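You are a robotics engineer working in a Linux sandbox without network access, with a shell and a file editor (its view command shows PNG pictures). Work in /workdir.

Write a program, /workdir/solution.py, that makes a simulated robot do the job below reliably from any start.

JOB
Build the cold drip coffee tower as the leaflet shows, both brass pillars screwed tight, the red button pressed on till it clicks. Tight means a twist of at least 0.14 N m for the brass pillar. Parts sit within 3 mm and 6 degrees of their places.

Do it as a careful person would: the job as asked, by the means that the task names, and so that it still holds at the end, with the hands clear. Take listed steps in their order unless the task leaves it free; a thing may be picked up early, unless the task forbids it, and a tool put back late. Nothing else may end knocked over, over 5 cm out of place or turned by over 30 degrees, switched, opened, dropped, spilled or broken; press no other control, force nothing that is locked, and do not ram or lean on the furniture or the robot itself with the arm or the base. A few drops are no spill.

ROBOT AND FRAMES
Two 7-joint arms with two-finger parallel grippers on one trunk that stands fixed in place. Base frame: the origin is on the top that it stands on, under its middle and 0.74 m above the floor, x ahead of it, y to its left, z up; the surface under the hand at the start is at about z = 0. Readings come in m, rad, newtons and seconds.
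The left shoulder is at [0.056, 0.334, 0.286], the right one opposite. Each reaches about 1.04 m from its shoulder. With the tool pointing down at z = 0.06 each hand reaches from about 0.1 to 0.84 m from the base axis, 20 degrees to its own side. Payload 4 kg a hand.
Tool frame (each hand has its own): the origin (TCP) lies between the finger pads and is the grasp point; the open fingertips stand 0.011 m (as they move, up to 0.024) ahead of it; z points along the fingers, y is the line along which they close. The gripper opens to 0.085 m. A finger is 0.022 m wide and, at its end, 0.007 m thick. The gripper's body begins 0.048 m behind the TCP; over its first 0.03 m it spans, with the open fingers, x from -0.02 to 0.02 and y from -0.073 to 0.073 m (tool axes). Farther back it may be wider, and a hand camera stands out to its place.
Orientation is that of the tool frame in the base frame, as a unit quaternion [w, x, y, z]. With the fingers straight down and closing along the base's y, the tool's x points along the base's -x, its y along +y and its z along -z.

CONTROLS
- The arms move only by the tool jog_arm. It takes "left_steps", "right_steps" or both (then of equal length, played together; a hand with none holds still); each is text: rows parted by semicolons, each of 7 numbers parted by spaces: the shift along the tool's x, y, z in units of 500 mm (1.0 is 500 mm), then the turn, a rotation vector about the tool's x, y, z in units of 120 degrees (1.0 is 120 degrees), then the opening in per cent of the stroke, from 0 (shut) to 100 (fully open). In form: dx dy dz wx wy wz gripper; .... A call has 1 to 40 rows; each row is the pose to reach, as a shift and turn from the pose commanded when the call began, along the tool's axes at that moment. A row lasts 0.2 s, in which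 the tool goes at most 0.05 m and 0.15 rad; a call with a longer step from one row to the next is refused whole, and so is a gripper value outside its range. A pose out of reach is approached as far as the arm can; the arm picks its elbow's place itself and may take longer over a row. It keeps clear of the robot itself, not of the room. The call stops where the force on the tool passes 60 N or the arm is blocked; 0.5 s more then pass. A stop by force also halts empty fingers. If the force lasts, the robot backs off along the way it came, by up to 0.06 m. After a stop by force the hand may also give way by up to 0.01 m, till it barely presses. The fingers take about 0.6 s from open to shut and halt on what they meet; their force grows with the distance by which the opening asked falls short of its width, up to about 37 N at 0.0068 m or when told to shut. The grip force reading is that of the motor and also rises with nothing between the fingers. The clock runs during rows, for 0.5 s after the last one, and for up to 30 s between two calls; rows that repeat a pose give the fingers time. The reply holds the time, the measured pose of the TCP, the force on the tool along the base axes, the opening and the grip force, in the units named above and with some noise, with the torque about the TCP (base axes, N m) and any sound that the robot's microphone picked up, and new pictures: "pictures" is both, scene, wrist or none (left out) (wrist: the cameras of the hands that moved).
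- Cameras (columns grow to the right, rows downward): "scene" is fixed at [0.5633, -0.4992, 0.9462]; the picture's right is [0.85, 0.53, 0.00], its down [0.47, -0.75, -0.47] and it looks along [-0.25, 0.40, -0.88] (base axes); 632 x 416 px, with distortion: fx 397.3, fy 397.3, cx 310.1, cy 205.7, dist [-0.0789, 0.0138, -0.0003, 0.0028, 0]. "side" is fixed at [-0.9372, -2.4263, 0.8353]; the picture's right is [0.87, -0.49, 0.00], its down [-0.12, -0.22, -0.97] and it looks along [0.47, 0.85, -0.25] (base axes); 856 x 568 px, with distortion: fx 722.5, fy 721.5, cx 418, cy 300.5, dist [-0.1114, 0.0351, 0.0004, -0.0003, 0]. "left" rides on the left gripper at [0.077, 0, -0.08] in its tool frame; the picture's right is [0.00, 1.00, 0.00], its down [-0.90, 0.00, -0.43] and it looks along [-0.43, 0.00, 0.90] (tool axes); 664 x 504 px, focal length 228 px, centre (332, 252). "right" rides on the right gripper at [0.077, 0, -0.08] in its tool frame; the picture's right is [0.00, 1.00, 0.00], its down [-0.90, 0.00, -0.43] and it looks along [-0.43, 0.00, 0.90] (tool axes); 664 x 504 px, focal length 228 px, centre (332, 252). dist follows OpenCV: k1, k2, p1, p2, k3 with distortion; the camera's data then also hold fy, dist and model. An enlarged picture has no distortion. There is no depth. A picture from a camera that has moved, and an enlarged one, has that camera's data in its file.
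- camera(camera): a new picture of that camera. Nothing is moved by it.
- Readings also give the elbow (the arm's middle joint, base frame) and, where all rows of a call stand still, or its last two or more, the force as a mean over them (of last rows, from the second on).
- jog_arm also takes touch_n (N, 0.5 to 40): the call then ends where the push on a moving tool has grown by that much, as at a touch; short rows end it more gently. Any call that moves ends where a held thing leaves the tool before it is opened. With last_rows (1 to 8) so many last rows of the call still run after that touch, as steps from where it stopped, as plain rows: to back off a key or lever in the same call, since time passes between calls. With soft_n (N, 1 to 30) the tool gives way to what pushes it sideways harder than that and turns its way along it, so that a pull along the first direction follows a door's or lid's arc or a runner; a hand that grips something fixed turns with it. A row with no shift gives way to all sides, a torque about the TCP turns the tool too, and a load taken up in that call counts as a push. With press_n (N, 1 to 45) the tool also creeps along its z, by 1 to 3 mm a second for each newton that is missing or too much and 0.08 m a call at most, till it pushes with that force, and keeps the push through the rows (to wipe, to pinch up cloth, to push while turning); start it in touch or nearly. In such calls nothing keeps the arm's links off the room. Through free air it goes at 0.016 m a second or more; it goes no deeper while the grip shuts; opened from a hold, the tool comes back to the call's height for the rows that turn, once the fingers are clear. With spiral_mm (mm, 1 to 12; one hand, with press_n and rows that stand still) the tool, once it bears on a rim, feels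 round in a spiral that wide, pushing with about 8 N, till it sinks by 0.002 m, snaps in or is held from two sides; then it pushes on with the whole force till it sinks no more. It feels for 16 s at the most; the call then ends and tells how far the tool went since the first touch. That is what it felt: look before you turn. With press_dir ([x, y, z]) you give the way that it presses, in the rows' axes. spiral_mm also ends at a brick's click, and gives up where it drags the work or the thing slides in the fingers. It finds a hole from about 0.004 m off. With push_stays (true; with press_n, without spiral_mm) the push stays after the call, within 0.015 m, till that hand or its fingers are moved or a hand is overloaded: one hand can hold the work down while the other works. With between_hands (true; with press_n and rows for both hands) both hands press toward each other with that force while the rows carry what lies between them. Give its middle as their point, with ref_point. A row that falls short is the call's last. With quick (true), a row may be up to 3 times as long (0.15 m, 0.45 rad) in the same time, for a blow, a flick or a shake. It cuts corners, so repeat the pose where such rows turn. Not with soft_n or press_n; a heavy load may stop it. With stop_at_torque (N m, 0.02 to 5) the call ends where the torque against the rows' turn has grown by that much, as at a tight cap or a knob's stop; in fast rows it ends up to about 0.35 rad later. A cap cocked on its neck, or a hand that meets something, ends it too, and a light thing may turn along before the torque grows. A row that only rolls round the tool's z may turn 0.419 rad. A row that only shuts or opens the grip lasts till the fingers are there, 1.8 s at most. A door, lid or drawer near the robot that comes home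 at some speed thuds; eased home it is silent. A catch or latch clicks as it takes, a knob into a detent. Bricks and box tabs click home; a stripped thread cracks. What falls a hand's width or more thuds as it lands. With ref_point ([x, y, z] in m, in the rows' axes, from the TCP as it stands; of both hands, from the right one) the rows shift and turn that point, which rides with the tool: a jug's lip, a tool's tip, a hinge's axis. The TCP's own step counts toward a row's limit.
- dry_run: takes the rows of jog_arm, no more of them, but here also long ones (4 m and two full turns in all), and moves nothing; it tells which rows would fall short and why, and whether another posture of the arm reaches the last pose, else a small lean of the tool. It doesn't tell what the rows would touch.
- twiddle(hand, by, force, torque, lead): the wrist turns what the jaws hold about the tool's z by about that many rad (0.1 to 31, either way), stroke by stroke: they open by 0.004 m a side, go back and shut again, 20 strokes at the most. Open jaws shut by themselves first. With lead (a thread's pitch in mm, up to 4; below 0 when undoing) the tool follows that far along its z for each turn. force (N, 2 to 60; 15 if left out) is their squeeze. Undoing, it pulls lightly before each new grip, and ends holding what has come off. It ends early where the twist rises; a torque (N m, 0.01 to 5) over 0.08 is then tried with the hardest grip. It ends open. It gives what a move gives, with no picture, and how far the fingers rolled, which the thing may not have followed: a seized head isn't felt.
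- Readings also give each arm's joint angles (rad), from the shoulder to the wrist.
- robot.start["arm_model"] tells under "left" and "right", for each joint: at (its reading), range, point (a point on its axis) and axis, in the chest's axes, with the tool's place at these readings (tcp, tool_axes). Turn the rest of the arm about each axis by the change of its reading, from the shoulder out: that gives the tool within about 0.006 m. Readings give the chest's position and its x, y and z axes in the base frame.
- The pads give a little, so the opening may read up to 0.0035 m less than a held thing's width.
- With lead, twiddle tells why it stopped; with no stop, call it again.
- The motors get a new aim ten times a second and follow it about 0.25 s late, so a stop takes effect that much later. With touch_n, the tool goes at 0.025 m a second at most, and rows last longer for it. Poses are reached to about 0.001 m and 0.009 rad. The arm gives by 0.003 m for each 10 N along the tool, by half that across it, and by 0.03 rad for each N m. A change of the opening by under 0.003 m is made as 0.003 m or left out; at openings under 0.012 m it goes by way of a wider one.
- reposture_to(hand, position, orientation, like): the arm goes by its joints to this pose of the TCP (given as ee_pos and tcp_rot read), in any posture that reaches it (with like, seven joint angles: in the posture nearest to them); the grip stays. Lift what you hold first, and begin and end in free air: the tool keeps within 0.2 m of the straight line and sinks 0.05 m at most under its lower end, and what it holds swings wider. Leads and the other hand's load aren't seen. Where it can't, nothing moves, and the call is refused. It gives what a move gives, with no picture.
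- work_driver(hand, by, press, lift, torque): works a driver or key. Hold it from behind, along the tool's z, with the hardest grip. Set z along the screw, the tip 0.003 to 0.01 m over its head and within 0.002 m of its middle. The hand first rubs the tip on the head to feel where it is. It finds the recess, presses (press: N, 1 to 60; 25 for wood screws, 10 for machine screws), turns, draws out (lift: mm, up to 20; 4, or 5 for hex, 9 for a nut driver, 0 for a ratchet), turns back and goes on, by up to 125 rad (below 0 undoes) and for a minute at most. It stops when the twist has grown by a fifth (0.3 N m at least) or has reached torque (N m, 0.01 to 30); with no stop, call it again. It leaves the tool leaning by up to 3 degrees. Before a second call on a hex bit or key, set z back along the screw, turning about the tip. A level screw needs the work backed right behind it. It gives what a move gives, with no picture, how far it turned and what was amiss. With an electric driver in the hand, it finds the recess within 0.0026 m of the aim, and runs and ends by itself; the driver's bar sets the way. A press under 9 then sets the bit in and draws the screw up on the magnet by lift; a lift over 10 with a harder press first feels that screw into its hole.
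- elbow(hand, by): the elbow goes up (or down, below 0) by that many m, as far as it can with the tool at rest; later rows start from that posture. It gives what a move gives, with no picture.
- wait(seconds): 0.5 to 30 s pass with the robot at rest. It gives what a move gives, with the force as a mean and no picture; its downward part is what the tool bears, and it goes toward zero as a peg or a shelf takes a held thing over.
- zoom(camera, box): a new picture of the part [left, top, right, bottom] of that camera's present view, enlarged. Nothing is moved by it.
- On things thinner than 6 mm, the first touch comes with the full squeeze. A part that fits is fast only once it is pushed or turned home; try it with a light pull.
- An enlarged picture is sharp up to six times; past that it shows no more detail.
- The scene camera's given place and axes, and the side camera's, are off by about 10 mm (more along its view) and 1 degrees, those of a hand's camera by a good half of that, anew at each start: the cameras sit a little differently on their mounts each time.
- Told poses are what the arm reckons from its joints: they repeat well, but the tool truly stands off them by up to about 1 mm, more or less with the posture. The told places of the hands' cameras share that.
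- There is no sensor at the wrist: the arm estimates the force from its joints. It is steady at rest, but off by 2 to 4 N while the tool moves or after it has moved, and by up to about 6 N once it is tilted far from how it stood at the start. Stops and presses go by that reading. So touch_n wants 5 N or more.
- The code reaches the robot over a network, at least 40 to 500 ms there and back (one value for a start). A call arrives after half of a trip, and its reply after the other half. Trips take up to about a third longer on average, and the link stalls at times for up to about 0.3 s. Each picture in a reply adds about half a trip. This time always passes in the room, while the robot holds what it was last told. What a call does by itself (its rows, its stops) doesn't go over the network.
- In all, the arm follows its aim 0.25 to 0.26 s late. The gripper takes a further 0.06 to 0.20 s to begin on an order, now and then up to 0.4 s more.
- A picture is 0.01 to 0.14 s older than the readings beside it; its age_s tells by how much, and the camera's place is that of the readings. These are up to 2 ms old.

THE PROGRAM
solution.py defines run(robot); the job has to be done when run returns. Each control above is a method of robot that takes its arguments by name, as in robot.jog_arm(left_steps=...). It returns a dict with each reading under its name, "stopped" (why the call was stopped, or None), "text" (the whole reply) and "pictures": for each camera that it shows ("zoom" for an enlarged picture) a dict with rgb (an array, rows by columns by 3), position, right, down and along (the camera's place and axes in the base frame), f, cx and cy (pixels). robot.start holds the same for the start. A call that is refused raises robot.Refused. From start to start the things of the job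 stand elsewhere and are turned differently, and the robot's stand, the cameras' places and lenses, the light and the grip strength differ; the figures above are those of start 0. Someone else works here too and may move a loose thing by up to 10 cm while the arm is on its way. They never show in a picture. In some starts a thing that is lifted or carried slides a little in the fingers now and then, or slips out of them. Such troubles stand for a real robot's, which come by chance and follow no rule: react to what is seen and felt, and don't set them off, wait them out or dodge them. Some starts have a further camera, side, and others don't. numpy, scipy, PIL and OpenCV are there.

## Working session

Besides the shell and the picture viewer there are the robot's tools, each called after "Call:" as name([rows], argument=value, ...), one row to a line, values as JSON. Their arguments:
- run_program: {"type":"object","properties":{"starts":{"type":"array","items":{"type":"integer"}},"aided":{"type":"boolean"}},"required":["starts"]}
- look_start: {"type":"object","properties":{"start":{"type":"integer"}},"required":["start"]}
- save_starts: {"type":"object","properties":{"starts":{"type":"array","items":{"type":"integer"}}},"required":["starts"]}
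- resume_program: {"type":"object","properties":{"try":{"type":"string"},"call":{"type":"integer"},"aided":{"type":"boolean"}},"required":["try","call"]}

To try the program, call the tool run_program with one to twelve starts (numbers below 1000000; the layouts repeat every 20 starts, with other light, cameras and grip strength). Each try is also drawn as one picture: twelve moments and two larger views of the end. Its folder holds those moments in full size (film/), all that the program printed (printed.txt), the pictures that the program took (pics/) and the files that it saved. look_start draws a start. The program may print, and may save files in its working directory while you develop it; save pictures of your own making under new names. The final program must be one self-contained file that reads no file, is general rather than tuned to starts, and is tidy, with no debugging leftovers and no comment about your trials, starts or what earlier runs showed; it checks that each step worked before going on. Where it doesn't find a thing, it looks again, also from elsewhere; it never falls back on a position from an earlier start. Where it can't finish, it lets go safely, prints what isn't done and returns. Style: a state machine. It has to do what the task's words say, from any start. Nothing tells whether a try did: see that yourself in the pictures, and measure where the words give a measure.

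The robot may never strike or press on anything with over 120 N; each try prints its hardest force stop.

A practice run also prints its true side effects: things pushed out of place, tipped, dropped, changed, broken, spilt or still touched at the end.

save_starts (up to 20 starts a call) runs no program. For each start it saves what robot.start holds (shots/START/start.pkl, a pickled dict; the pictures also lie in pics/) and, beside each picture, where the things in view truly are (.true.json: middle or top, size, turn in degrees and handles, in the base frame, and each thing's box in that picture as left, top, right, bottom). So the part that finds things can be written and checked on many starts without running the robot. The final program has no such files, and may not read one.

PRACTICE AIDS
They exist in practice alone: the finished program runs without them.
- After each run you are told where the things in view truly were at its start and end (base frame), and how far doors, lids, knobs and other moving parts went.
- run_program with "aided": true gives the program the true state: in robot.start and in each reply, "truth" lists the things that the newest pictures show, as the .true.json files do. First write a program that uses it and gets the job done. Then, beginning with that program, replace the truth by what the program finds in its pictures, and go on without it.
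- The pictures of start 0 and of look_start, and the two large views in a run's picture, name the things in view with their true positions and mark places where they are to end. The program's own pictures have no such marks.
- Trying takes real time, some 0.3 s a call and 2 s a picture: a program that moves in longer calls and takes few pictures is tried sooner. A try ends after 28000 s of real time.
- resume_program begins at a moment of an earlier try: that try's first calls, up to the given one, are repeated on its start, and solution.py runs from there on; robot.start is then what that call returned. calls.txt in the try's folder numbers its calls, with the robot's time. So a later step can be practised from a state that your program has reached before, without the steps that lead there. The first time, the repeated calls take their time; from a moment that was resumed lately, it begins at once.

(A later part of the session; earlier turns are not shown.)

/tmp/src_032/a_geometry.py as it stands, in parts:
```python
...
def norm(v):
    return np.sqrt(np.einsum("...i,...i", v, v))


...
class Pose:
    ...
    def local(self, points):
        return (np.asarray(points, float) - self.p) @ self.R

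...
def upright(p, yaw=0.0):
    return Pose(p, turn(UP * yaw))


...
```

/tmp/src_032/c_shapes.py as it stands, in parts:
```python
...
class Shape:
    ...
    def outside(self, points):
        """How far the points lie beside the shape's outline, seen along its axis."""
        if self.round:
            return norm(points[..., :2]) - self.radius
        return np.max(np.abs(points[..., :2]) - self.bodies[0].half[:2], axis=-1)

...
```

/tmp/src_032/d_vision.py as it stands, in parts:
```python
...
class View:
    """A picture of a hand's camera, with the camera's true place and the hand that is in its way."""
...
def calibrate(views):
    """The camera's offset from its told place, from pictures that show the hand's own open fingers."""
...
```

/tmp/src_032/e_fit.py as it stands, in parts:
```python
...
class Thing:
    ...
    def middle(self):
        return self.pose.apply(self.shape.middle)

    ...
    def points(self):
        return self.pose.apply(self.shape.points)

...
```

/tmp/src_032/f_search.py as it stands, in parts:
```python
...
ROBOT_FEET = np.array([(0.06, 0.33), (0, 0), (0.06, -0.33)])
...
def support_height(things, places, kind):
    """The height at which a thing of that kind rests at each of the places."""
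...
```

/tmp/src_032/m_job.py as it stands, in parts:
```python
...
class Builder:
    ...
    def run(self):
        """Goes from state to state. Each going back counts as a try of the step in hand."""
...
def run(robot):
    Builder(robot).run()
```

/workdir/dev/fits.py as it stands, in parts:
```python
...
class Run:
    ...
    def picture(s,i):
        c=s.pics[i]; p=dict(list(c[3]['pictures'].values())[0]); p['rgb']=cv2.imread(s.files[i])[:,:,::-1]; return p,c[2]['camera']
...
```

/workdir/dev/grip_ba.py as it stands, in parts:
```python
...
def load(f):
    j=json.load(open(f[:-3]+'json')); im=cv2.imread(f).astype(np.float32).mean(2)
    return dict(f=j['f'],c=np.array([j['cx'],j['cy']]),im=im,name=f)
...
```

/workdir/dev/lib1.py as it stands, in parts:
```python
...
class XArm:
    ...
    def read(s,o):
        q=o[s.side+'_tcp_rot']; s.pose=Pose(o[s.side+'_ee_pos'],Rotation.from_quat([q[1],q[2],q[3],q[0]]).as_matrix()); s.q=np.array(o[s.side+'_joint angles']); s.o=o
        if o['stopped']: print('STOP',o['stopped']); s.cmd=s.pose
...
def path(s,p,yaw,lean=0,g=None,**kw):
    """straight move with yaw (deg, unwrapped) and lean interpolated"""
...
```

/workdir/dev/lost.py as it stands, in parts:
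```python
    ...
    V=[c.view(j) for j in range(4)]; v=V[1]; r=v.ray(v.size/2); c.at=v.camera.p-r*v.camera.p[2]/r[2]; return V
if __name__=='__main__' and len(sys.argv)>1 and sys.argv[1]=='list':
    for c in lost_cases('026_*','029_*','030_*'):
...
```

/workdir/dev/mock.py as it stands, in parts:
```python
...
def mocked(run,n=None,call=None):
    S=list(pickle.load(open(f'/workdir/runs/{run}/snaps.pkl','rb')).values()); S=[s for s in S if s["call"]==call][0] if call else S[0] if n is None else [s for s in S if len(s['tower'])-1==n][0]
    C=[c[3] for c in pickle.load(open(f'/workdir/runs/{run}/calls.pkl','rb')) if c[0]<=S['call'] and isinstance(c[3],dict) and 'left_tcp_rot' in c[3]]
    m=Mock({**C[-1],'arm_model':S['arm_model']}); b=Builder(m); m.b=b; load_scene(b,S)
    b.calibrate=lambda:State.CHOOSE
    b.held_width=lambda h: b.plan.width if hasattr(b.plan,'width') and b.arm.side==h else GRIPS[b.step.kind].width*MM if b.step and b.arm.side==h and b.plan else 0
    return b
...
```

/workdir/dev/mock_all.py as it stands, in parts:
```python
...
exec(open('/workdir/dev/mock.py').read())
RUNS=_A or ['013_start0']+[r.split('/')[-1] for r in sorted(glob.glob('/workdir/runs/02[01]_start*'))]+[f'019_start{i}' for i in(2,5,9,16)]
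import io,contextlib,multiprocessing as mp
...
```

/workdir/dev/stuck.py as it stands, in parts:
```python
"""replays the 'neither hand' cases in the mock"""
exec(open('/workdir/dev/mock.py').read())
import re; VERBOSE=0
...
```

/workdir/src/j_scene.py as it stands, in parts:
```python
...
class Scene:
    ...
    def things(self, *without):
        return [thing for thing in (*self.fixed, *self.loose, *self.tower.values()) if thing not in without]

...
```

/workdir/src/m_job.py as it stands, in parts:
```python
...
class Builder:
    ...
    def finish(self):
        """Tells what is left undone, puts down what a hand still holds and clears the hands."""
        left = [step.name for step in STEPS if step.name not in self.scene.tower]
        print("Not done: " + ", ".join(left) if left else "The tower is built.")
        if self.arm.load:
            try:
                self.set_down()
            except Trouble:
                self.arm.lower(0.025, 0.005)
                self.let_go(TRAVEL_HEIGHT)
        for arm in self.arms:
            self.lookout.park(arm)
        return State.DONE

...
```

View /workdir/dev/lay.png

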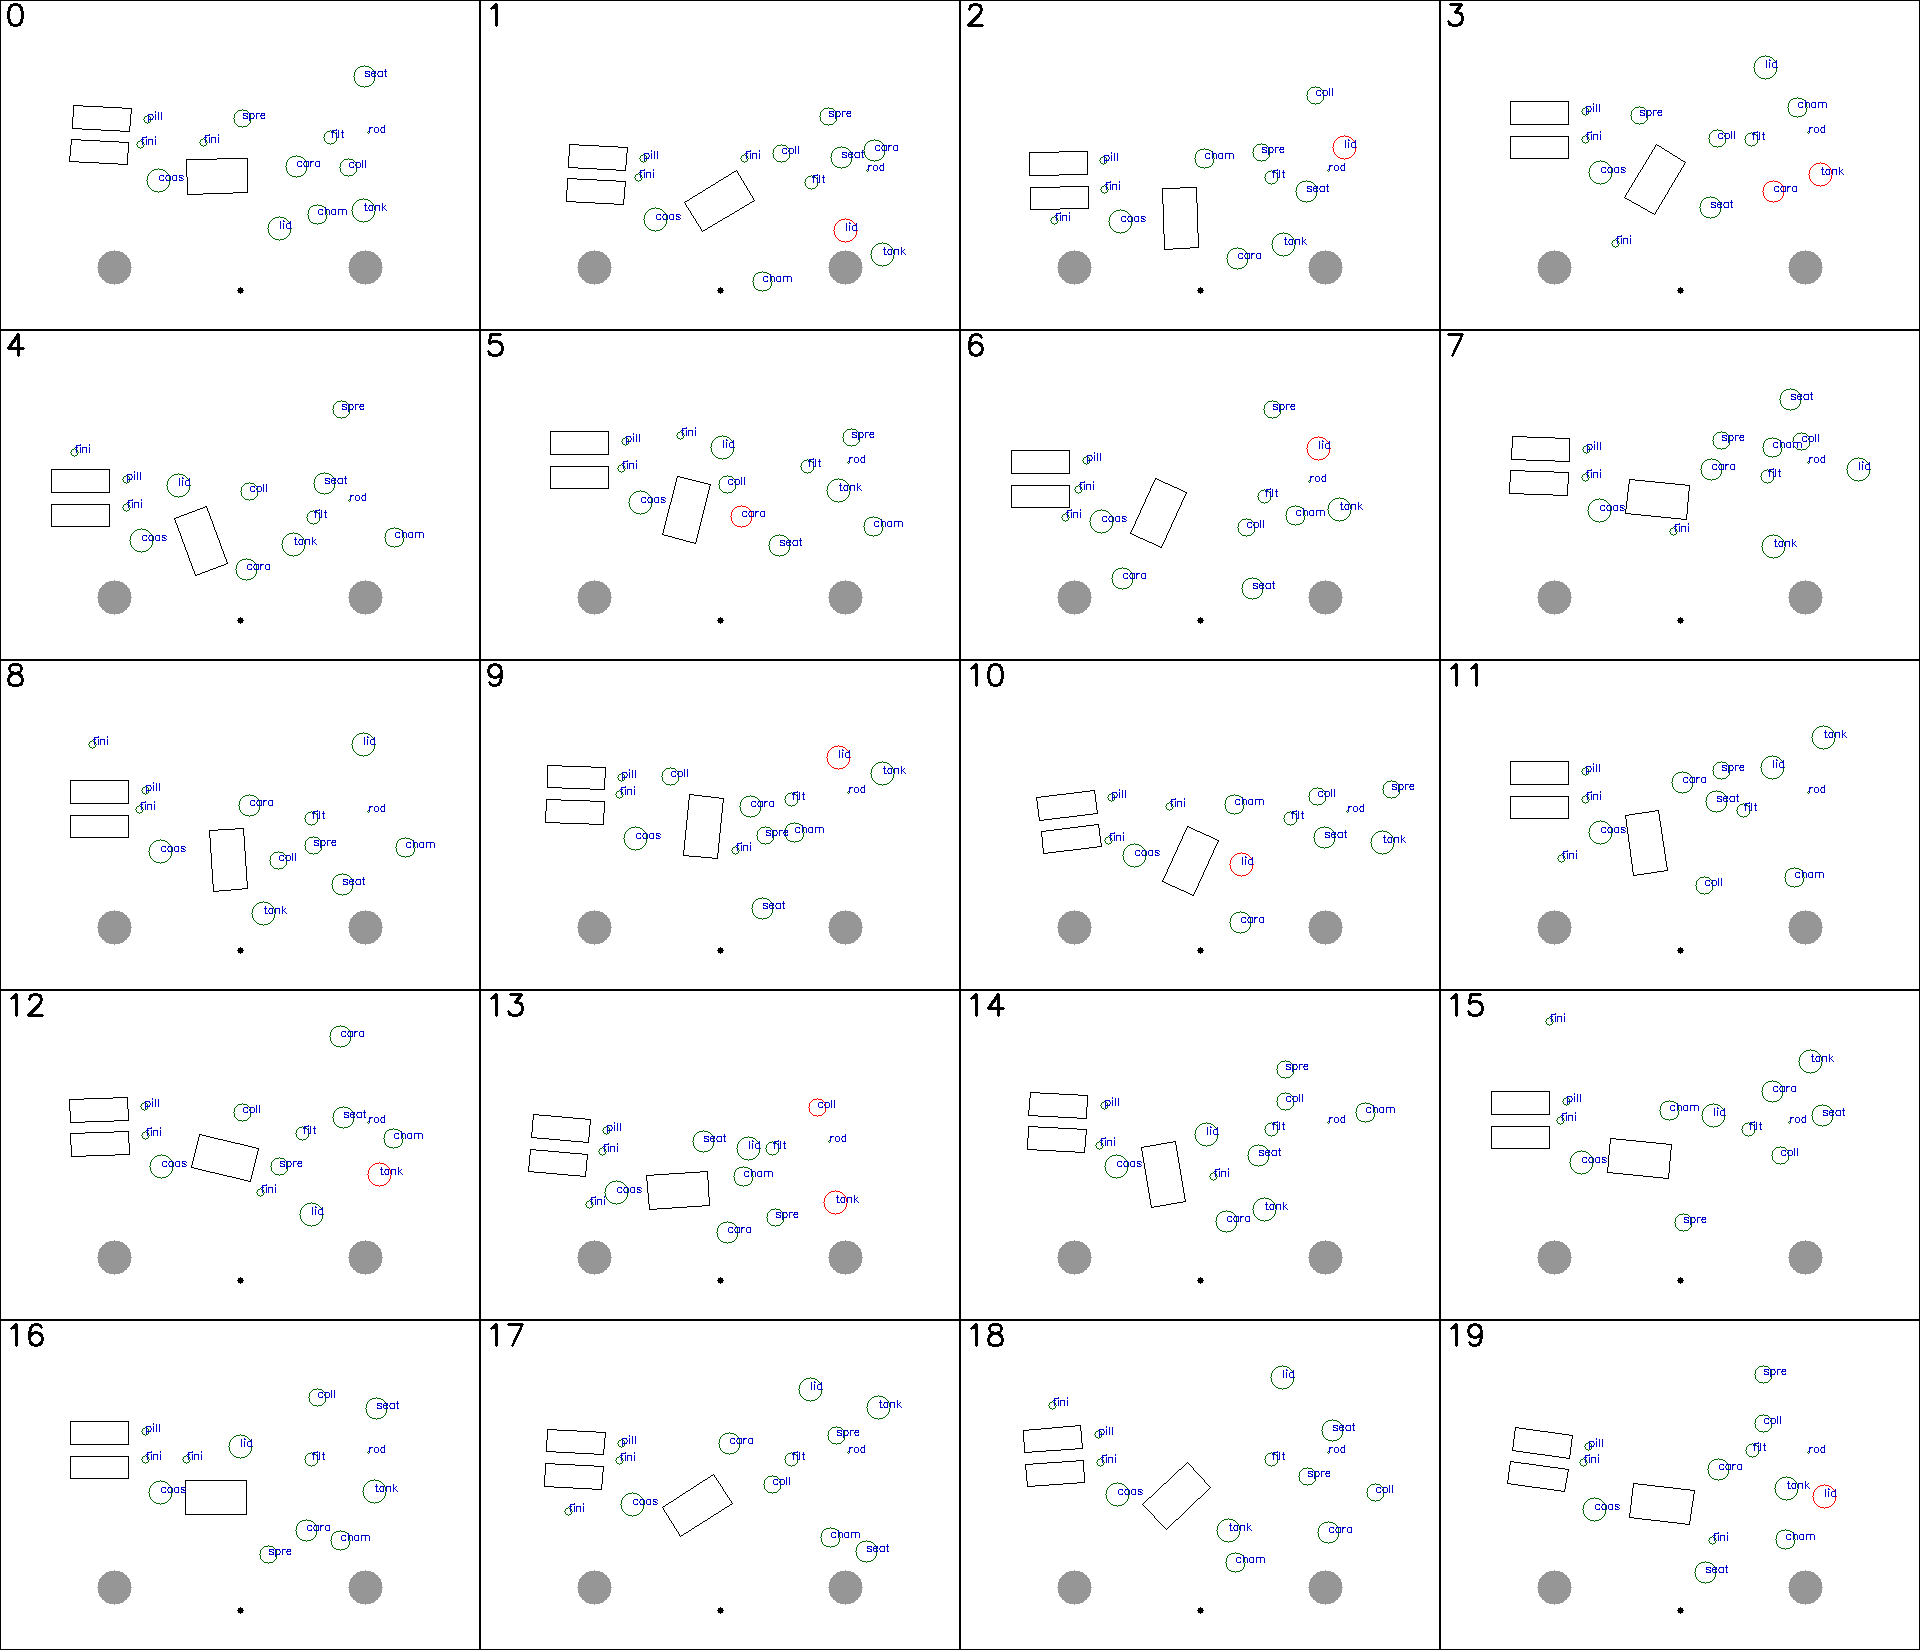

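```bash
cd /workdir; cat > dev/synth.py <<'EOF'
"""synth.py FROM TO | synth.py -s N..: plans made-up layouts"""
import sys; _A=sys.argv[1:]
exec(open('/workdir/dev/mock.py').read())
import io,contextlib,multiprocessing as mp
RUNS=[r.split('/')[-1] for r in sorted(glob.glob('/workdir/runs/02[01]_start*'))]+[f'019_start{i}' for i in(2,5,9,16)]
SC='carafe collar chamber spreader seat tank lid button'.split()
if os.path.exists('/tmp/pool.pkl'): POOL=pickle.load(open('/tmp/pool.pkl','rb'))
else:
    POOL=[[],[]]
    for r in RUNS:
        s=mocked(r,0).scene; POOL[0]+=[t.middle[:2] for t in s.loose if t.kind in SC]
        c=[t for t in s.loose if t.kind=='pillar'][0]; POOL[1].append(max((t for t in s.loose if t.kind=='finial'),key=lambda t:norm(t.middle-c.middle)).middle[:2])
    pickle.dump(POOL,open('/tmp/pool.pkl','wb'))
def made(n):
    g=np.random.default_rng(n); b=mocked(RUNS[n%len(RUNS)],0); s=b.scene
    c=[t for t in s.loose if t.kind=='pillar'][0]; fin=max((t for t in s.loose if t.kind=='finial'),key=lambda t:norm(t.middle-c.middle))
    parts=[t for t in s.loose if t.kind in SC or t is fin]; s.loose=[t for t in s.loose if t not in parts]
    base=s.tower['base']; old=base.pose
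    for _ in range(50):
        base.pose=upright(old.p+[*g.uniform(-.02,.02,2),0],g.uniform(0,np.pi))
        if cKDTree(np.concatenate([t.points[:,:2] for t in s.loose+s.fixed if t.kind!='leaflet'])).query(base.points[:,:2])[0].min()>.012: break
    else: base.pose=old
    for t in parts:
        pool=POOL[t is fin]
        for _ in range(2000):
            xy=pool[g.integers(len(pool))]+g.normal(0,.025,2); p=np.r_[xy,0]
            solid=np.concatenate([o.points[:,:2] for o in s.things() if o.kind not in('mat','ring')]); r=t.shape.radius
            ring=[o for o in s.fixed if o.kind=='ring']
            if cKDTree(solid).query(xy)[0]-r<.022 or base.shape.outside(base.pose.local(p[None]))[0]<r+.03 or any(norm(o.pose.p[:2]-xy)<r+.016 for o in ring): continue
            if any(o.kind=='deck' and o.shape.outside(o.pose.local(p[None]))[0]<r+.015 for o in s.loose): continue
            if norm(xy-ROBOT_FEET).min()<.096 or np.any(xy>s.high-.05) or np.any(xy<s.low+.06): continue
            if any(abs(m.shape.outside(m.pose.local(p[None]))[0])<.6*r for m in s.fixed if m.kind=='mat'): continue
            break
        p[2]=support_height(s.fixed,p[None],'part')[0]; t.pose=upright(p); s.loose.append(t)
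    return b
def one(n):
    f=io.StringIO(); t0=time.process_time()
    with contextlib.redirect_stdout(f):
        b=made(n); at={t.kind:(t.middle[:2]*1000).round() for t in b.scene.loose}; b.run()
    L=f.getvalue().split('\n'); odd=[l.strip() for l in L if l and not(l.startswith('  ') and ('LOCATE' in l or 'ALIGN' in l))]
    odd=list(dict.fromkeys(l.split(' [')[0][:70] for l in odd))
    return f'{n} cpu {time.process_time()-t0:.0f}: '+' | '.join(odd).replace('The tower is built.','OK')+(f' AT {(b.part.middle*1000).round()}' if len(b.scene.tower)<18 else '')
if __name__=='__main__' and _A:
    with mp.Pool(2) as p:
        for o in p.imap(one,map(int,_A[1:]) if _A[0]=='-s' else range(int(_A[0]),int(_A[1]))): print(o,flush=True)
EOF
OMP_NUM_THREADS=1 timeout 575 python3 dev/synth.py 0 26 2>&1 | cut -c1-400
```

```text
0 cpu 36: OK
1 cpu 43: OK
2 cpu 32: OK
3 cpu 47: OK
4 cpu 29: OK
5 cpu 38: carry chamber right yaw -0 lean 32 -> SET_DOWN | set_down chamber right yaw 70 lean 32 -> CHOOSE | OK
6 cpu 33: OK
7 cpu 33: OK
8 cpu 43: OK
9 cpu 37: OK
10 cpu 42: OK
11 cpu 32: OK
12 cpu 41: OK
13 cpu 31: OK
14 cpu 31: OK
15 cpu 32: OK
16 cpu 37: OK
17 cpu 40: OK
18 cpu 30: OK
19 cpu 37: OK
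20 cpu 63: carry carafe right yaw 30 lean 32 -> SET_DOWN | set_down carafe right yaw 110 lean 32 -> CHOOSE | OK
21 cpu 31: OK
22 cpu 29: OK
23 cpu 34: OK
24 cpu 63: carry carafe right yaw 10 lean 32 -> SET_DOWN | set_down carafe right yaw 80 lean 32 -> CHOOSE | carry carafe right yaw 30 lean 32 -> SET_DOWN | set_down carafe right yaw 30 lean 32 -> CHOOSE | OK
25 cpu 32: OK
```

```bash
cd /workdir; (OMP_NUM_THREADS=1 nohup python3 dev/synth.py 26 90 > /tmp/synth.txt 2>&1 &) ; cat src/a_geometry.py src/c_shapes.py
```

```text
"""Builds the cold drip coffee tower, part by part in the order of its leaflet.

The hands' cameras find the parts by their colours and by fitting their shapes to the edges in the pictures.
For each part a state machine (Builder, at the end of the file) chooses an arm and a grip, looks again, picks
the part up, measures its mate and how it sits in the fingers, sets it in by touch, screws or presses it home
where it needs that, and looks whether it is in its place. What was moved or has slipped is sought anew.

Lengths are in metres and angles in radians, unless a table says otherwise; poses are in the base frame.
"""

import copy
import enum
import functools
import itertools
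from typing import NamedTuple

import cv2
import numpy as np
from scipy.spatial import ConvexHull, cKDTree
from scipy.spatial.transform import Rotation

MM = 1e-3
EX, EY, UP = np.eye(3)
POINTING_DOWN = np.diag([-1.0, 1.0, -1.0])


# ------------------------------------------------------------------ geometry

def unit(v):
    v = np.asarray(v, float)
    return v / np.maximum(norm(v), 1e-12)[..., None]


def norm(v):
    return np.sqrt(np.einsum("...i,...i", v, v))


def turn(vector):
    """The rotation matrix (or matrices) of a rotation vector."""
    return Rotation.from_rotvec(vector).as_matrix()


def turn_vector(matrix):
    return Rotation.from_matrix(matrix).as_rotvec()


def wrap(angle, period=2 * np.pi):
    return (angle + period / 2) % period - period / 2


def angle_between(a, b):
    return float(np.arccos(np.clip(unit(a) @ unit(b), -1, 1)))


def shortest_turn(a, b):
    """The least rotation that takes direction a to direction b."""
    across = np.cross(a, b)
    if norm(across) < 1e-9:
        across = np.cross(a, EX if abs(unit(a)[0]) < 0.9 else EY)
    return turn(unit(across) * angle_between(a, b))


def heading(angle):
    return np.array([np.cos(angle), np.sin(angle), 0.0])


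def ground_grid(low, high, step):
    """Points at z = 0 between two corners, as rows by columns by 3."""
    x, y = (np.arange(a, b + step / 2, step) for a, b in zip(low, high))
    return np.stack(np.meshgrid(x, y, [0.0], indexing="ij"), axis=-1)[:, :, 0]


class Pose:
    """A rigid frame: origin p and axes R (as columns)."""

    def __init__(self, p=(0, 0, 0), R=None):
        self.p = np.array(p, float)
        self.R = np.eye(3) if R is None else np.array(R, float)

    def __mul__(self, other):
        return Pose(self.p + self.R @ other.p, self.R @ other.R)

    def inverse(self):
        return Pose(-self.R.T @ self.p, self.R.T)

    def apply(self, points):
        return np.asarray(points, float) @ self.R.T + self.p

    def local(self, points):
        return (np.asarray(points, float) - self.p) @ self.R

    def moved(self, shift):
        return Pose(self.p + shift, self.R)

    def lifted(self, height):
        return self.moved(UP * height)

    def turned(self, vector, about=None):
        about = self.p if about is None else about
        rotation = turn(vector)
        return Pose(about + rotation @ (self.p - about), rotation @ self.R)

    @property
    def axis(self):
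        return self.R[:, 2]

    @property
    def yaw(self):
        return float(np.arctan2(self.R[1, 0], self.R[0, 0]))

    @property
    def tilt(self):
        return angle_between(self.axis, UP)


def upright(p, yaw=0.0):
    return Pose(p, turn(UP * yaw))


def tool_axes(yaw, lean=0.0):
    """Fingers down, the camera looking toward yaw; lean tips the fingers that way too."""
    return turn(UP * yaw) @ turn(-EY * lean) @ POINTING_DOWN


# -------------------------------------------------------------------- shapes

FULL_OPENING = 0.0853


def finger_reach(opening):
    """How far the finger tips stand ahead of the TCP."""
    return 0.0105 + np.sqrt(0.0575 ** 2 - (0.037 - (FULL_OPENING - opening) / 2) ** 2) - 0.044


def gripper_blocks(opening):
    """Convex blocks (as corners in the tool frame) that cover the gripper as its camera sees it."""
    y, z = opening / 2 / MM, finger_reach(opening) / MM
    slabs = [(11.6, [(y - 0.3, z), (y + 7.2, z), (y + 7.2, z - 38), (y - 0.3, z - 38)]),
             (8.5, [(y + 6, z - 5), (y + 14.5, z - 7), (y + 14.5, z - 40), (y + 6, z - 40)]),
             (14.5, [(y + 0.5, z - 36), (y + 15, z - 33), (y + 34, z - 48), (y + 0.5, z - 48)]),
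             (20.5, [(y + 0.5, z - 47), (y + 36, z - 47), (y + 36, z - 62), (40, -90), (5, -90)])]
    blocks = [[(x, side * b, c) for x in (-half, half) for b, c in corners]
              for half, corners in slabs for side in (1, -1)]
    blocks.append([(x, b, c) for x, c in ((-12, -47), (12, -47), (38, -72), (-38, -72)) for b in (-32, 32)])
    return [np.array(block) * MM for block in blocks]


def hand_boxes(opening):
    """Boxes (middles and half sizes in the tool frame) that hold all of the hand.

    The first four are a finger. The last two hold its round body and the wrist.
    """
    y, z = opening / 2 / MM, finger_reach(opening) / MM
    finger = [(-11.5, 11.5, y, y + 7.2, z - 38, z), (-8.5, 8.5, y, y + 14.5, z - 40, z - 5),
              (-15, 15, y, y + 34, z - 48, z - 31), (-21, 21, y, y + 36, z - 62, z - 47)]
    mirrored = [(a, b, -d, -c, e, f) for a, b, c, d, e, f in finger]
    body = [(-21, 21, -65 - y / 4, 65 + y / 4, -100, -48), (36, 99, -15, 15, -127, -84), (35, 82, -45, 45, -175, -140),
            (-55, -29, -22, 22, -123, -81), (-42, 42, -42, 42, -150, -68), (-47, 47, -47, 47, -350, -140)]
    bounds = np.reshape(finger + mirrored + body, (-1, 3, 2)) * MM
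    return bounds.mean(axis=2), np.diff(bounds, axis=2)[:, :, 0] / 2


def box_corners(middles, halves):
    return middles[:, None] + halves[:, None] * (2 * np.array(list(np.ndindex(2, 2, 2))) - 1)


def hand_corners(pose, opening):
    return pose.apply(box_corners(*hand_boxes(opening)).reshape(-1, 3))


def finger_tips(pose, opening):
    """The height of the lowest corner of the finger tips."""
    return hand_corners(pose, opening).reshape(-1, 8, 3)[[0, 4], :, 2].min()


def swept(flat, angles):
    """Points or directions given as (radial, axial), swung round the z axis by the angles."""
    flat, angles = np.broadcast_arrays(np.asarray(flat, float), np.asarray(angles, float)[..., None])
    angles = angles[..., 0]
    return np.stack([flat[..., 0] * np.cos(angles), flat[..., 0] * np.sin(angles), flat[..., 1]], axis=-1)


def spread(length, spacing, least=1):
    """Evenly spaced shares (0 to 1) of a length."""
    count = max(least, int(round(length / spacing)))
    return (np.arange(count) + 0.5) / count


def some(rows, count):
    """At most so many of the rows, taken evenly."""
    return rows[np.linspace(0, len(rows) - 1, min(count, len(rows))).astype(int)]


class Lathe:
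    """A turned surface: its outline is a run of radius, height (mm) with the material on its left."""

    def __init__(self, *outline, at=0):
        self.outline = np.reshape(outline, (-1, 2)) * MM
        self.at = EX * at * MM
        self.starts, self.runs = self.outline[:-1], np.diff(self.outline, axis=0)
        self.normals = unit(self.runs[:, ::-1] * [1, -1])

    def creases(self):
        """Along the sharp edges: point, tangent and the normals of the two faces that meet there."""
        for corner, before, after in zip(self.starts[1:], self.normals, self.normals[1:]):
            if before @ after < 0.95:
                angles = 2 * np.pi * spread(corner[0] + 0.012, 0.001)
                yield np.stack([swept(corner, angles) + self.at, swept((1, 0), angles + np.pi / 2),
                                swept(before, angles), swept(after, angles)], axis=1)

    def limbs(self, eye):
        """The same along the lines where the round faces turn away from the eye."""
        x, y, z = eye - self.at
        for start, run, normal in zip(self.starts, self.runs, self.normals):
            if normal[0] < 0.3 or norm(run) < 0.003:
                continue
            cosine = (start[0] - normal[1] * (z - start[1]) / normal[0]) / max(np.hypot(x, y), 1e-6)
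            if abs(cosine) < 0.97:
                angles = np.arctan2(y, x) + np.arccos(cosine) * np.array([[1], [-1]])
                points = swept(start + spread(min(norm(run), 0.048), 0.003)[:, None] * run, angles) + self.at
                rows = np.broadcast_arrays(points, swept(unit(run), angles), *[swept(normal, angles)] * 2)
                yield np.stack(rows, axis=2).reshape(-1, 4, 3)

    def faces(self):
        """Points all over the surface, with their normals."""
        for start, run, normal in zip(self.starts, self.runs, self.normals):
            for share in spread(norm(run), 0.005, least=int(norm(run) > 0.002)):
                place = start + share * run
                angles = 2 * np.pi * spread(2 * np.pi * place[0], 0.005, least=6)
                yield np.stack([swept(place, angles) + self.at, swept(normal, angles)], axis=1)

    def blocks(self, points, eye):
        """Whether the surface lies between each of the points and the eye."""
        p, d = (points - self.at).T[:, :, None], (eye - points).T[:, :, None]
        (r, z), (dr, dz) = self.starts.T, self.runs.T
        u, v = r * dz + (p[2] - z) * dr, d[2] * dr
        a = (d[0] ** 2 + d[1] ** 2) * dz ** 2 - v ** 2 + 1e-30
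        b = (p[0] * d[0] + p[1] * d[1]) * dz ** 2 - u * v
        gap = (u * d[0] - v * p[0]) ** 2 + (u * d[1] - v * p[1]) ** 2 - (dz * (p[0] * d[1] - p[1] * d[0])) ** 2
        hit = np.zeros(gap.shape, bool)
        for sign in (1, -1):
            t = (sign * dz * np.sqrt(np.abs(gap)) - b) / a
            x, y, height = p + np.clip(t, 0, 1) * d
            beside = np.hypot(np.hypot(x, y) - r - dr / 2, height - z - dz / 2)
            hit |= (gap >= 0) & (t > 0) & (t < 1) & (beside <= np.hypot(dr, dz) / 2)
        return hit.any(axis=1)


class Slab:
    """A board, given in mm, with round holes (place along it, radius)."""

    def __init__(self, length, width, thickness, holes=()):
        self.half = np.array([length, width, thickness]) * MM / 2
        self.middle = UP * self.half[2]
        self.holes = np.reshape(holes, (-1, 2)) * MM
        self.spacing = self.half.max() / 13

    def creases(self):
        for along, a, b in ((EX, EY, UP), (EY, UP, EX), (UP, EX, EY)):
            shares = 2 * spread(2 * along @ self.half, self.spacing) - 1
            for first, second in ((a, b), (b, -a), (-a, -b), (-b, a)):
                points = self.middle + (first + second + shares[:, None] * along) * self.half
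                yield np.stack(np.broadcast_arrays(points, along, first, second), axis=1)
        top = 2 * self.half[2] / MM
        for at, r in self.holes / MM:
            yield from Lathe(r + 1, top, r, top, r, 0, r + 1, 0, at=at).creases()

    def limbs(self, eye):
        return ()

    def faces(self):
        for normal, a, b in ((EX, EY, UP), (EY, UP, EX), (UP, EX, EY)):
            s, t = (2 * spread(2 * axis @ self.half, 1.2 * self.spacing) - 1 for axis in (a, b))
            grid = (s[:, None, None] * a + t[:, None] * b).reshape(-1, 3)
            for side in (normal, -normal):
                points = self.middle + (grid + side) * self.half
                yield np.stack(np.broadcast_arrays(points[~self._in_hole(points).any(axis=1)], side), axis=1)

    def blocks(self, points, eye):
        d = eye - points + 1e-12
        ends = (self.middle + self.half * [[[1]], [[-1]]] - points) / d
        enter, leave = np.maximum(ends.min(axis=0).max(axis=1), 0), np.minimum(ends.max(axis=0).min(axis=1), 1)
        through = self._in_hole(points + enter[:, None] * d) & self._in_hole(points + leave[:, None] * d)
        return (enter < leave) & ~through.any(axis=1)

    def _in_hole(self, points):
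        return np.hypot(points[:, :1] - self.holes[:, 0], points[:, 1:2]) < self.holes[:, 1]


class Shape:
    """The form of a thing in its own frame: z up from the middle of its underside."""

    def __init__(self, *bodies, clear=False):
        self.bodies, self.clear = bodies, clear
        self.creases = np.concatenate([rows for body in bodies for rows in body.creases()])
        self.faces = np.concatenate([rows for body in bodies for rows in body.faces()])
        self.clouds = [np.concatenate([rows[:, 0] for rows in (*body.creases(), *body.faces())]) for body in bodies]
        self.points = np.concatenate(self.clouds)
        self.height = self.points[:, 2].max()
        self.radius = norm(self.points[:, :2]).max()
        self.middle = UP * self.height / 2
        self.size = norm(self.points - self.middle).max()
        self.round = isinstance(bodies[0], Lathe)

    def blocks(self, points, eye):
        return np.any([body.blocks(points, eye) for body in self.bodies], axis=0)

    def outside(self, points):
        """How far the points lie beside the shape's outline, seen along its axis."""
        if self.round:
            return norm(points[..., :2]) - self.radius
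        return np.max(np.abs(points[..., :2]) - self.bodies[0].half[:2], axis=-1)

    def edges(self, eye):
        """The edges that the eye sees: points, tangents, outward directions and how surely each shows."""
        rows = np.concatenate([self.creases] + [rows for body in self.bodies for rows in body.limbs(eye)])
        points, tangents, first, second = rows.transpose(1, 0, 2)
        outward = unit(first + second)
        facing = np.sum(rows[:, 2:] * unit(eye - points)[:, None], axis=2)
        bend = np.sum(first * second, axis=1)
        weights = np.where(facing.min(axis=1) < 1e-3, 1.0, np.where(bend < 0.3, 0.5, 0.25))
        hidden = self.blocks(points + 0.15 * MM * outward, eye)
        shine_through = self.clear and abs(unit(eye - self.middle)[2]) > 0.55
        weights = np.where(hidden, 0.25 * (shine_through & (bend < 0.3)), weights)
        return [a[weights > 0] for a in (points, tangents, outward, weights)]

    def skin(self, eye, facing=0.3):
        """Points on the faces that the eye sees, and that face it by at least that cosine."""
        points, normals = self.faces.transpose(1, 0, 2)
        points = some((points + 0.15 * MM * normals)[np.sum(normals * unit(eye - points), axis=1) > facing], 60)
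        return points[~self.blocks(points, eye)]

    def fallen_tilts(self):
        """The tilts from upright in which the shape can lie on a flat top."""
        if not self.round:
            return []
        outline = self.bodies[0].outline
        corners = np.vstack([outline, outline * [-1, 1]]) - [0, self.faces[:, 0, 2].mean()]
        corners = corners[ConvexHull(corners).vertices]
        tilts = []
        for a, b in zip(corners, np.roll(corners, -1, axis=0)):
            along = unit(b - a)
            if along[1] > -1e-6 and along[0] < 0.999 and norm(b - a) > 0.007 and a @ along < 0.002 > -b @ along:
                tilts.append(abs(np.arctan2(along[1], along[0])))
        return tilts
```

```bash
cd /workdir; cat src/d_vision.py; sed -n 70,140p src/e_fit.py; head -8 src/e_fit.py
```

```text
# -------------------------------------------------------------------- vision

FAR = 9.0
HAND_CAMERA = Pose((0.077, 0, -0.08), Rotation.from_matrix(
    np.array([[0, 1, 0], [-0.9026, 0, -0.4305], [-0.4305, 0, 0.9026]]).T).as_matrix())

# Edges of one half of the open gripper, in mm along the tool's axes: start, end, dark side, samples.
GRIPPER_EDGES = (
    ((-10.63, 42.65, 1.7), (-10.63, 42.65, -24.4), (0, 1, 0), 14),
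    ((-10.63, 42.85, -26.38), (-10.63, 44.45, -26.38), (0, 0, 1), 2),
    ((11.43, 43.97, 4.7), (11.43, 43.97, -24.8), (0, -1, 0), 12),
    ((11.43, 49.13, -5.3), (11.43, 49.13, -24.8), (0, 1, 0), 10),
    ((10.29, 43.65, 8.7), (10.29, 44.65, 8.7), (0, 0, -1), 3),
    ((10.65, 8.86, -48.54), (10.65, 14.33, -48.54), (0, 0, -1), 6),
    ((10.65, 6.68, -48.86), (10.65, 1.18, -50.34), (0, 0, -1), 5),
    ((10.65, 15.33, -48.94), (10.65, 15.33, -50.54), (0, -1, 0), 3),
)


def sample(image, uv, interpolation=cv2.INTER_LINEAR):
    """The image's values at the pixel places uv (rows by columns by 2)."""
    return cv2.remap(image, (uv - 0.5).astype(np.float32), None, interpolation, borderMode=cv2.BORDER_REPLICATE)


class View:
    """A picture of a hand's camera, with the camera's true place and the hand that is in its way."""

    def __init__(self, picture, mount=None, opening=FULL_OPENING, gain=1.0, robot_blocks=()):
        axes = np.array([picture["right"], picture["down"], picture["along"]], float).T
        self.told = Pose(picture["position"], Rotation.from_matrix(axes).as_matrix())
        self.tool = self.told * HAND_CAMERA.inverse()
        self.camera = self.told * (mount or Pose())
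        self.f = float(picture["f"])
        self.centre = np.array([picture["cx"], picture["cy"]], float)
        self.rgb = np.asarray(picture["rgb"])
        self.size = np.array(self.rgb.shape[1::-1])
        self.free = self.depth_before([*map(self.tool.apply, gripper_blocks(opening)), *robot_blocks])
        red, green, blue = cv2.split(np.log(self.rgb * np.float32(gain) + np.float32(25)))
        tones = cv2.merge([(red + green + blue) / 3, 0.9 * (red - green), 0.6 * (green - blue)])
        self.tones = cv2.GaussianBlur(tones, (0, 0), 0.8)
        slope = norm(self.tones[::4, 2::4] - self.tones[::4, :-2:4]) / 2
        self.grain = float(np.percentile(slope, 40)) + 0.001
        self._tensors = {}

    def project(self, points):
        local = self.camera.local(points)
        return self.centre + self.f * local[..., :2] / np.maximum(local[..., 2:], 1e-3)

    def ray(self, uv):
        flat = (np.asarray(uv, float) - self.centre) / self.f
        return np.concatenate([flat, np.ones(flat.shape[:-1] + (1,))], axis=-1) @ self.camera.R.T

    def pixel_size(self, point):
        return max(self.camera.local(point)[2], 0.03) / self.f

    def shows(self, uv, border=3):
        return np.all((uv > border) & (uv < self.size - border), axis=-1)

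    def hides(self, points):
        """Which of the points lie behind the robot."""
        uv = np.clip(self.project(points), 0, self.size - 1).astype(int)
        return self.camera.local(points)[..., 2] > self.free[uv[..., 1], uv[..., 0]]

    def depth_before(self, blocks):
        """For each pixel, how far the camera sees before one of the convex blocks is in the way."""
        depth = np.full(self.rgb.shape[:2], FAR, np.float32)
        nearest = [float(self.camera.local(corners)[:, 2].min()) for corners in blocks]
        for i in np.argsort(nearest)[::-1]:
            corners = blocks[i][self.camera.local(blocks[i])[:, 2] > 0.01]
            if len(corners) > 2:
                hull = cv2.convexHull(np.clip(self.project(corners), -20000, 20000).astype(np.int32))
                cv2.fillConvexPoly(depth, hull, nearest[i])
        return depth

    def masked(self, blocks):
        """The same view, with all left out that lies behind the convex blocks."""
        view = copy.copy(self)
        view.free = np.minimum(self.free, self.depth_before(blocks))
        return view

    def shifted(self, shift):
        view = copy.copy(self)
        view.camera = self.camera.moved(shift)
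        return view

    def edge_tensor(self, blur):
        """Per pixel the strength and doubled direction of the edge there, as two bytes."""
        blur = 1.4 ** round(np.log(blur) / np.log(1.4))
        if blur not in self._tensors:
            self._tensors[blur] = edge_tensor(cv2.GaussianBlur(self.tones, (0, 0), blur),
                                              (2.5 * self.grain / blur + 0.012) / np.hypot(blur, 1))
        return self._tensors[blur]


def edge_tensor(tones, floor):
    gx = cv2.Sobel(tones, cv2.CV_32F, 1, 0, scale=1 / 8)
    gy = cv2.Sobel(tones, cv2.CV_32F, 0, 1, scale=1 / 8)
    total = np.ones((1, 3), np.float32)
    xx, yy, xy = (cv2.transform(a * b, total) for a, b in ((gx, gx), (gy, gy), (gx, gy)))
    power = xx + yy + 1e-12
    strength = np.sqrt(power)
    gain = strength / (strength + np.float32(floor)) / power
    return np.uint8(128.5 + 127 * cv2.merge([(xx - yy) * gain, 2 * xy * gain]))


def likeness(tones, colour):
    """How near (0 to 1) the tones come to a colour."""
    shade, sheen, stray = np.float32(colour)
    offset, run = (tones - shade) / stray, (sheen - shade) / stray
    offset -= np.clip(offset @ run / (run @ run), 0, 1)[..., None] * run
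    return np.exp(-0.5 * np.sum(offset ** 2, axis=-1))


def edge_response(tensor, uv, normals):
    """How plainly (-1 to 1) edges with these normals show at the places uv."""
    x, y = normals.T
    first, second = cv2.split((sample(tensor, uv) - np.float32(128)) / 127)
    return first * (x * x - y * y) + second * (2 * x * y)


def image_normals(view, points, tangents):
    uv = view.project(points)
    along = unit(view.project(points + 1e-4 * tangents) - uv)
    return uv, np.stack([-along[:, 1], along[:, 0]], axis=1)


def find_edges(view, uv, normals, reach, brightening=False):
    """For each place, how far along its normal the likeliest edge lies (pixels), and how plain it is."""
    step = 0.5 if reach < 8 else 1.0
    offsets = np.arange(-np.ceil(reach) - 3, np.ceil(reach) + 3.01, step)
    across = normals[:, None, ::-1] * [-1, 1]
    line = uv[:, None] + offsets[:, None] * normals[:, None]
    profile = sum(sample(view.tones, line + k * across, cv2.INTER_CUBIC) for k in (-1.5, 0, 1.5)) / 3
    span = int(round(1 / step))
    slope = (profile[:, 2 * span:] - profile[:, :-2 * span]) / 2
    slope = np.maximum(slope[:, :, 0], 0) if brightening else norm(slope)
    offsets = offsets[span:-span][1:-1]
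    before, here, after = slope[:, :-2], slope[:, 1:-1], slope[:, 2:]
    plain = here ** 2 / (here ** 2 + (2.5 * view.grain) ** 2)
    merit = ((here >= before) & (here > after)) * plain * here ** 0.35 * np.exp(-(offsets / reach) ** 2)
    best = np.argmax(merit, axis=1)[:, None]
    a, b, c, plain, merit = (np.take_along_axis(v, best, 1)[:, 0] for v in (before, here, after, plain, merit))
    found = offsets[best[:, 0]] + step * np.clip(0.5 * (a - c) / np.minimum(a - 2 * b + c, -1e-9), -1, 1)
    return found, plain * (merit > 0) * (np.abs(found) < 1.5 * reach)


def edge_jacobian(view, points, normals, pivot):
    """How the points move along their image normals with a shift, and a turn about the pivot."""
    local = view.camera.local(points)
    inward = -np.sum(normals * local[:, :2], axis=1) / local[:, 2]
    pull = (np.column_stack([normals, inward]) * view.f / local[:, 2:]) @ view.camera.R.T
    return np.hstack([pull, np.cross(points - pivot, pull)])


def calibrate(views):
    """The camera's offset from its told place, from pictures that show the hand's own open fingers."""
    rows = [(np.array(a) + t * np.subtract(b, a), np.subtract(b, a), dark)
            for a, b, dark, count in GRIPPER_EDGES for t in np.linspace(0, 1, count)]
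    half = np.array(rows, float) * MM
    points, tangents, dark = np.concatenate([half, half * [1, -1, 1]]).transpose(1, 0, 2)

    def outline(view, mount):
        view.camera = view.told * mount
        placed = view.tool.apply(points)
        uv, normals = image_normals(view, placed, unit(tangents) @ view.tool.R.T)
        darker = view.project(view.tool.apply(points + 0.1 * dark)) - uv
        return placed, uv, -normals * np.sign(np.sum(darker * normals, axis=1))[:, None]

    steps = np.arange(-21, 21.1, 1.2) * MM
    shifts = np.stack(np.meshgrid(steps, steps, steps), axis=-1).reshape(-1, 3)
    score = 0
    for view in views:
        placed, _, normals = outline(view, Pose())
        light = cv2.GaussianBlur(view.tones[:, :, 0].copy(), (0, 0), 0.011 * view.f)
        slope = cv2.merge([cv2.Sobel(light, cv2.CV_32F, 1, 0), cv2.Sobel(light, cv2.CV_32F, 0, 1)])
        places = (view.project(placed - (part @ view.told.R.T)[:, None]) for part in np.split(shifts, len(steps)))
        score += view.f * np.concatenate([np.sum(np.sum(sample(slope, uv) * normals, axis=2) * view.shows(uv, 0), axis=1)
                                          for uv in places])
    mount = Pose(shifts[np.argmax(score)])
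    for reach in (5, 4, 3, 2, 1.5, 1.2, 1, 1, 1):
        stiffness = np.diag([0, 0, 0] + [(reach / np.radians(1.5)) ** 2] * 3)
        A, b, fitting = stiffness + np.eye(6), stiffness @ np.append(np.zeros(3), -turn_vector(mount.R)), []
        for view in views:
            placed, uv, normals = outline(view, mount)
            pixels = reach * view.f / 228
            found, plain = find_edges(view, uv, normals, pixels, brightening=True)
            weight = plain * view.shows(uv) / (1 + (found / (0.3 * pixels)) ** 2) / 0.3 ** 2
            J = -edge_jacobian(view, placed, normals, view.camera.p) @ np.kron(np.eye(2), view.told.R)
            A, b = A + J.T @ (J * weight[:, None]), b + J.T @ (weight * found)
            fitting.append(np.mean((np.abs(found) < 0.004 * view.f) & (plain > 0.3)))
        change = np.linalg.solve(A, b)
        mount = Pose(mount.p + change[:3], turn(change[3:]) @ mount.R)
    return mount, float(np.mean(fitting))


def white_balance(view):
    """The gains of red, green and blue that give the table's wood its known colour."""
    table = ground_grid((0.05, -0.5), (0.62, 0.5), 0.01).reshape(-1, 3)
    table = table[view.shows(view.project(table)) & ~view.hides(table)]
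    rgb = sample(view.rgb, view.project(table)[None])[0] + 1.0
    warmth = np.log(rgb[:, 0] / rgb[:, 2])
    return np.array([140, 105, 75]) / np.median(rgb[warmth > np.mean(np.percentile(warmth, [15, 90]))], axis=0)
    return points[weights > 0], tangents[weights > 0], weights[weights > 0]


def snap(thing, views, leeway, others, focus):
    """The shift (in units of the leeway) at which the thing's edges show best, and the step of that search."""
    spans = np.maximum(norm(leeway[:3, :3].T), 1e-9)
    step = max(spans.max() / 5, 0.4 * MM)
    grid = np.meshgrid(*[np.arange(-int(2.2 * span / step), int(2.2 * span / step) + 1) * step / span for span in spans])
    grid = np.stack(grid, axis=-1).reshape(-1, 3)
    score = -0.008 * np.sum(grid ** 2, axis=1)
    for view in views:
        points, tangents, weights = (some(rows, 150) for rows in seen_edges(view, thing, others, focus))
        if len(points) > 3:
            points = thing.pose.apply(points)
            normals = image_normals(view, points, tangents @ thing.pose.R.T)[1]
            tensor = view.edge_tensor(max(1, 0.5 * step / view.pixel_size(points[0])))
            responses = [edge_response(tensor, view.project(points + shifts[:, None]), normals) @ weights
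                         for shifts in np.array_split(grid @ leeway[:3, :3].T, 1 + len(grid) // 500)]
            score += np.concatenate(responses) / (weights.sum() + 10)
    return grid[np.argmax(score)], step


def fit(thing, views, leeway, others=(), focus=None):
    """The thing, moved so that its edges lie on those of the pictures.

    The leeway's columns are the moves (shift, then turn about its middle) that its pose is likely off by.
    The thing may also look a little larger or smaller than its shape says.
    """
    def placed(amounts):
        change = leeway @ amounts
        return thing.at(thing.pose.turned(change[3:], thing.middle).moved(change[:3]))

    shift, step = snap(thing, views, leeway, others, focus)
    moved = np.append(shift, np.zeros(3))
    pixels = [view.pixel_size(thing.middle) for view in views]
    finest = max(1.3 * min(pixels), 0.3 * MM)
    widest = max(1.5 * step, thing.shape.size * norm(leeway[3:].T).max(), finest)
    for width in np.append(np.geomspace(widest, finest, 4), finest):
        A, b, now = np.eye(7), np.append(-moved, 0), placed(moved)
        pull = b.copy()
        for view, pixel in zip(views, pixels):
            points, tangents, weights = seen_edges(view, now, others, focus)
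            if len(points) < 4:
                continue
            points, span = now.pose.apply(points), max(width / pixel, 1.3)
            uv, normals = image_normals(view, points, tangents @ now.pose.R.T)
            found, plain = find_edges(view, uv, normals, span)
            J, swelling = edge_jacobian(view, points, normals, now.middle), points - points.mean(axis=0)
            J = np.column_stack([J @ leeway, np.sum(J[:, :3] * swelling, axis=1) * SIZE_ERROR / norm(swelling).mean()])
            noise = np.hypot(0.5 * span, 0.3 * MM / pixel) * np.sqrt(1 + weights @ plain / 40)
            change = np.zeros(7)
            for _ in range(3):
                trust = weights * plain / (1 + ((found - J @ change) / (0.4 * span)) ** 2) / noise ** 2
                here = J.T @ (J * trust[:, None]), J.T @ (trust * found)
                change = np.linalg.solve(np.eye(7) + here[0], here[1] + pull)
            A, b = A + here[0], b + here[1]
        moved = moved + np.linalg.solve(A, b)[:6]
    return placed(moved)


def leeway_of(shift, tilt=0.0, spin=0.0, axes=np.eye(3), lever=np.zeros(3)):
    """The leeway of a pose: shifts (m) along the axes, turns (rad) about the first two and the third.

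    The lever leads from the point about which the thing turns to its middle.
    """
    leeway = np.kron(np.eye(2), axes) * np.concatenate([np.broadcast_to(shift, 3), np.broadcast_to(tilt, 2), [spin]])
    leeway[:3, 3:] = np.cross(leeway[3:, 3:].T, lever).T
    return leeway


# ------------------------------------------------------------- fitting shapes

SIZE_ERROR = 0.4 * MM


class Thing:
```

```bash
cd /workdir; cat > /tmp/cq.py <<'EOF'
exec(open('/workdir/dev/fits.py').read())
o=[]
for r in sorted(glob.glob('/workdir/runs/032_start*')+glob.glob('/workdir/runs/030_start*')):
    R=Run(r.split('/')[-1])
    for i in(0,2):
        m,q=calibrate([View(R.picture(i+k)[0]) for k in(0,1)]); o.append(round(q,2))
print(sorted(o))
EOF
OMP_NUM_THREADS=1 python3 /tmp/cq.py; cut -c1-300 /tmp/synth.txt | grep -v ": OK"; wc -l /tmp/synth.txt
```

```text
[0.73, 0.74, 0.95, 0.95, 0.96, 0.96, 0.97, 0.97, 0.97, 0.98, 0.98, 0.99, 0.99, 0.99, 0.99, 0.99, 0.99, 0.99, 0.99, 0.99, 0.99, 1.0, 1.0, 1.0, 1.0, 1.0, 1.0, 1.0, 1.0, 1.0, 1.0, 1.0, 1.0, 1.0, 1.0, 1.0, 1.0, 1.0, 1.0, 1.0]
26 cpu 86: carry carafe right yaw 30 lean 32 -> SET_DOWN | set_down carafe right yaw 80 lean 32 -> CHOOSE | carry carafe right yaw 110 lean 17 -> SET_DOWN | set_down carafe right yaw 110 lean 17 -> CHOOSE | OK
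3 /tmp/synth.txt
```

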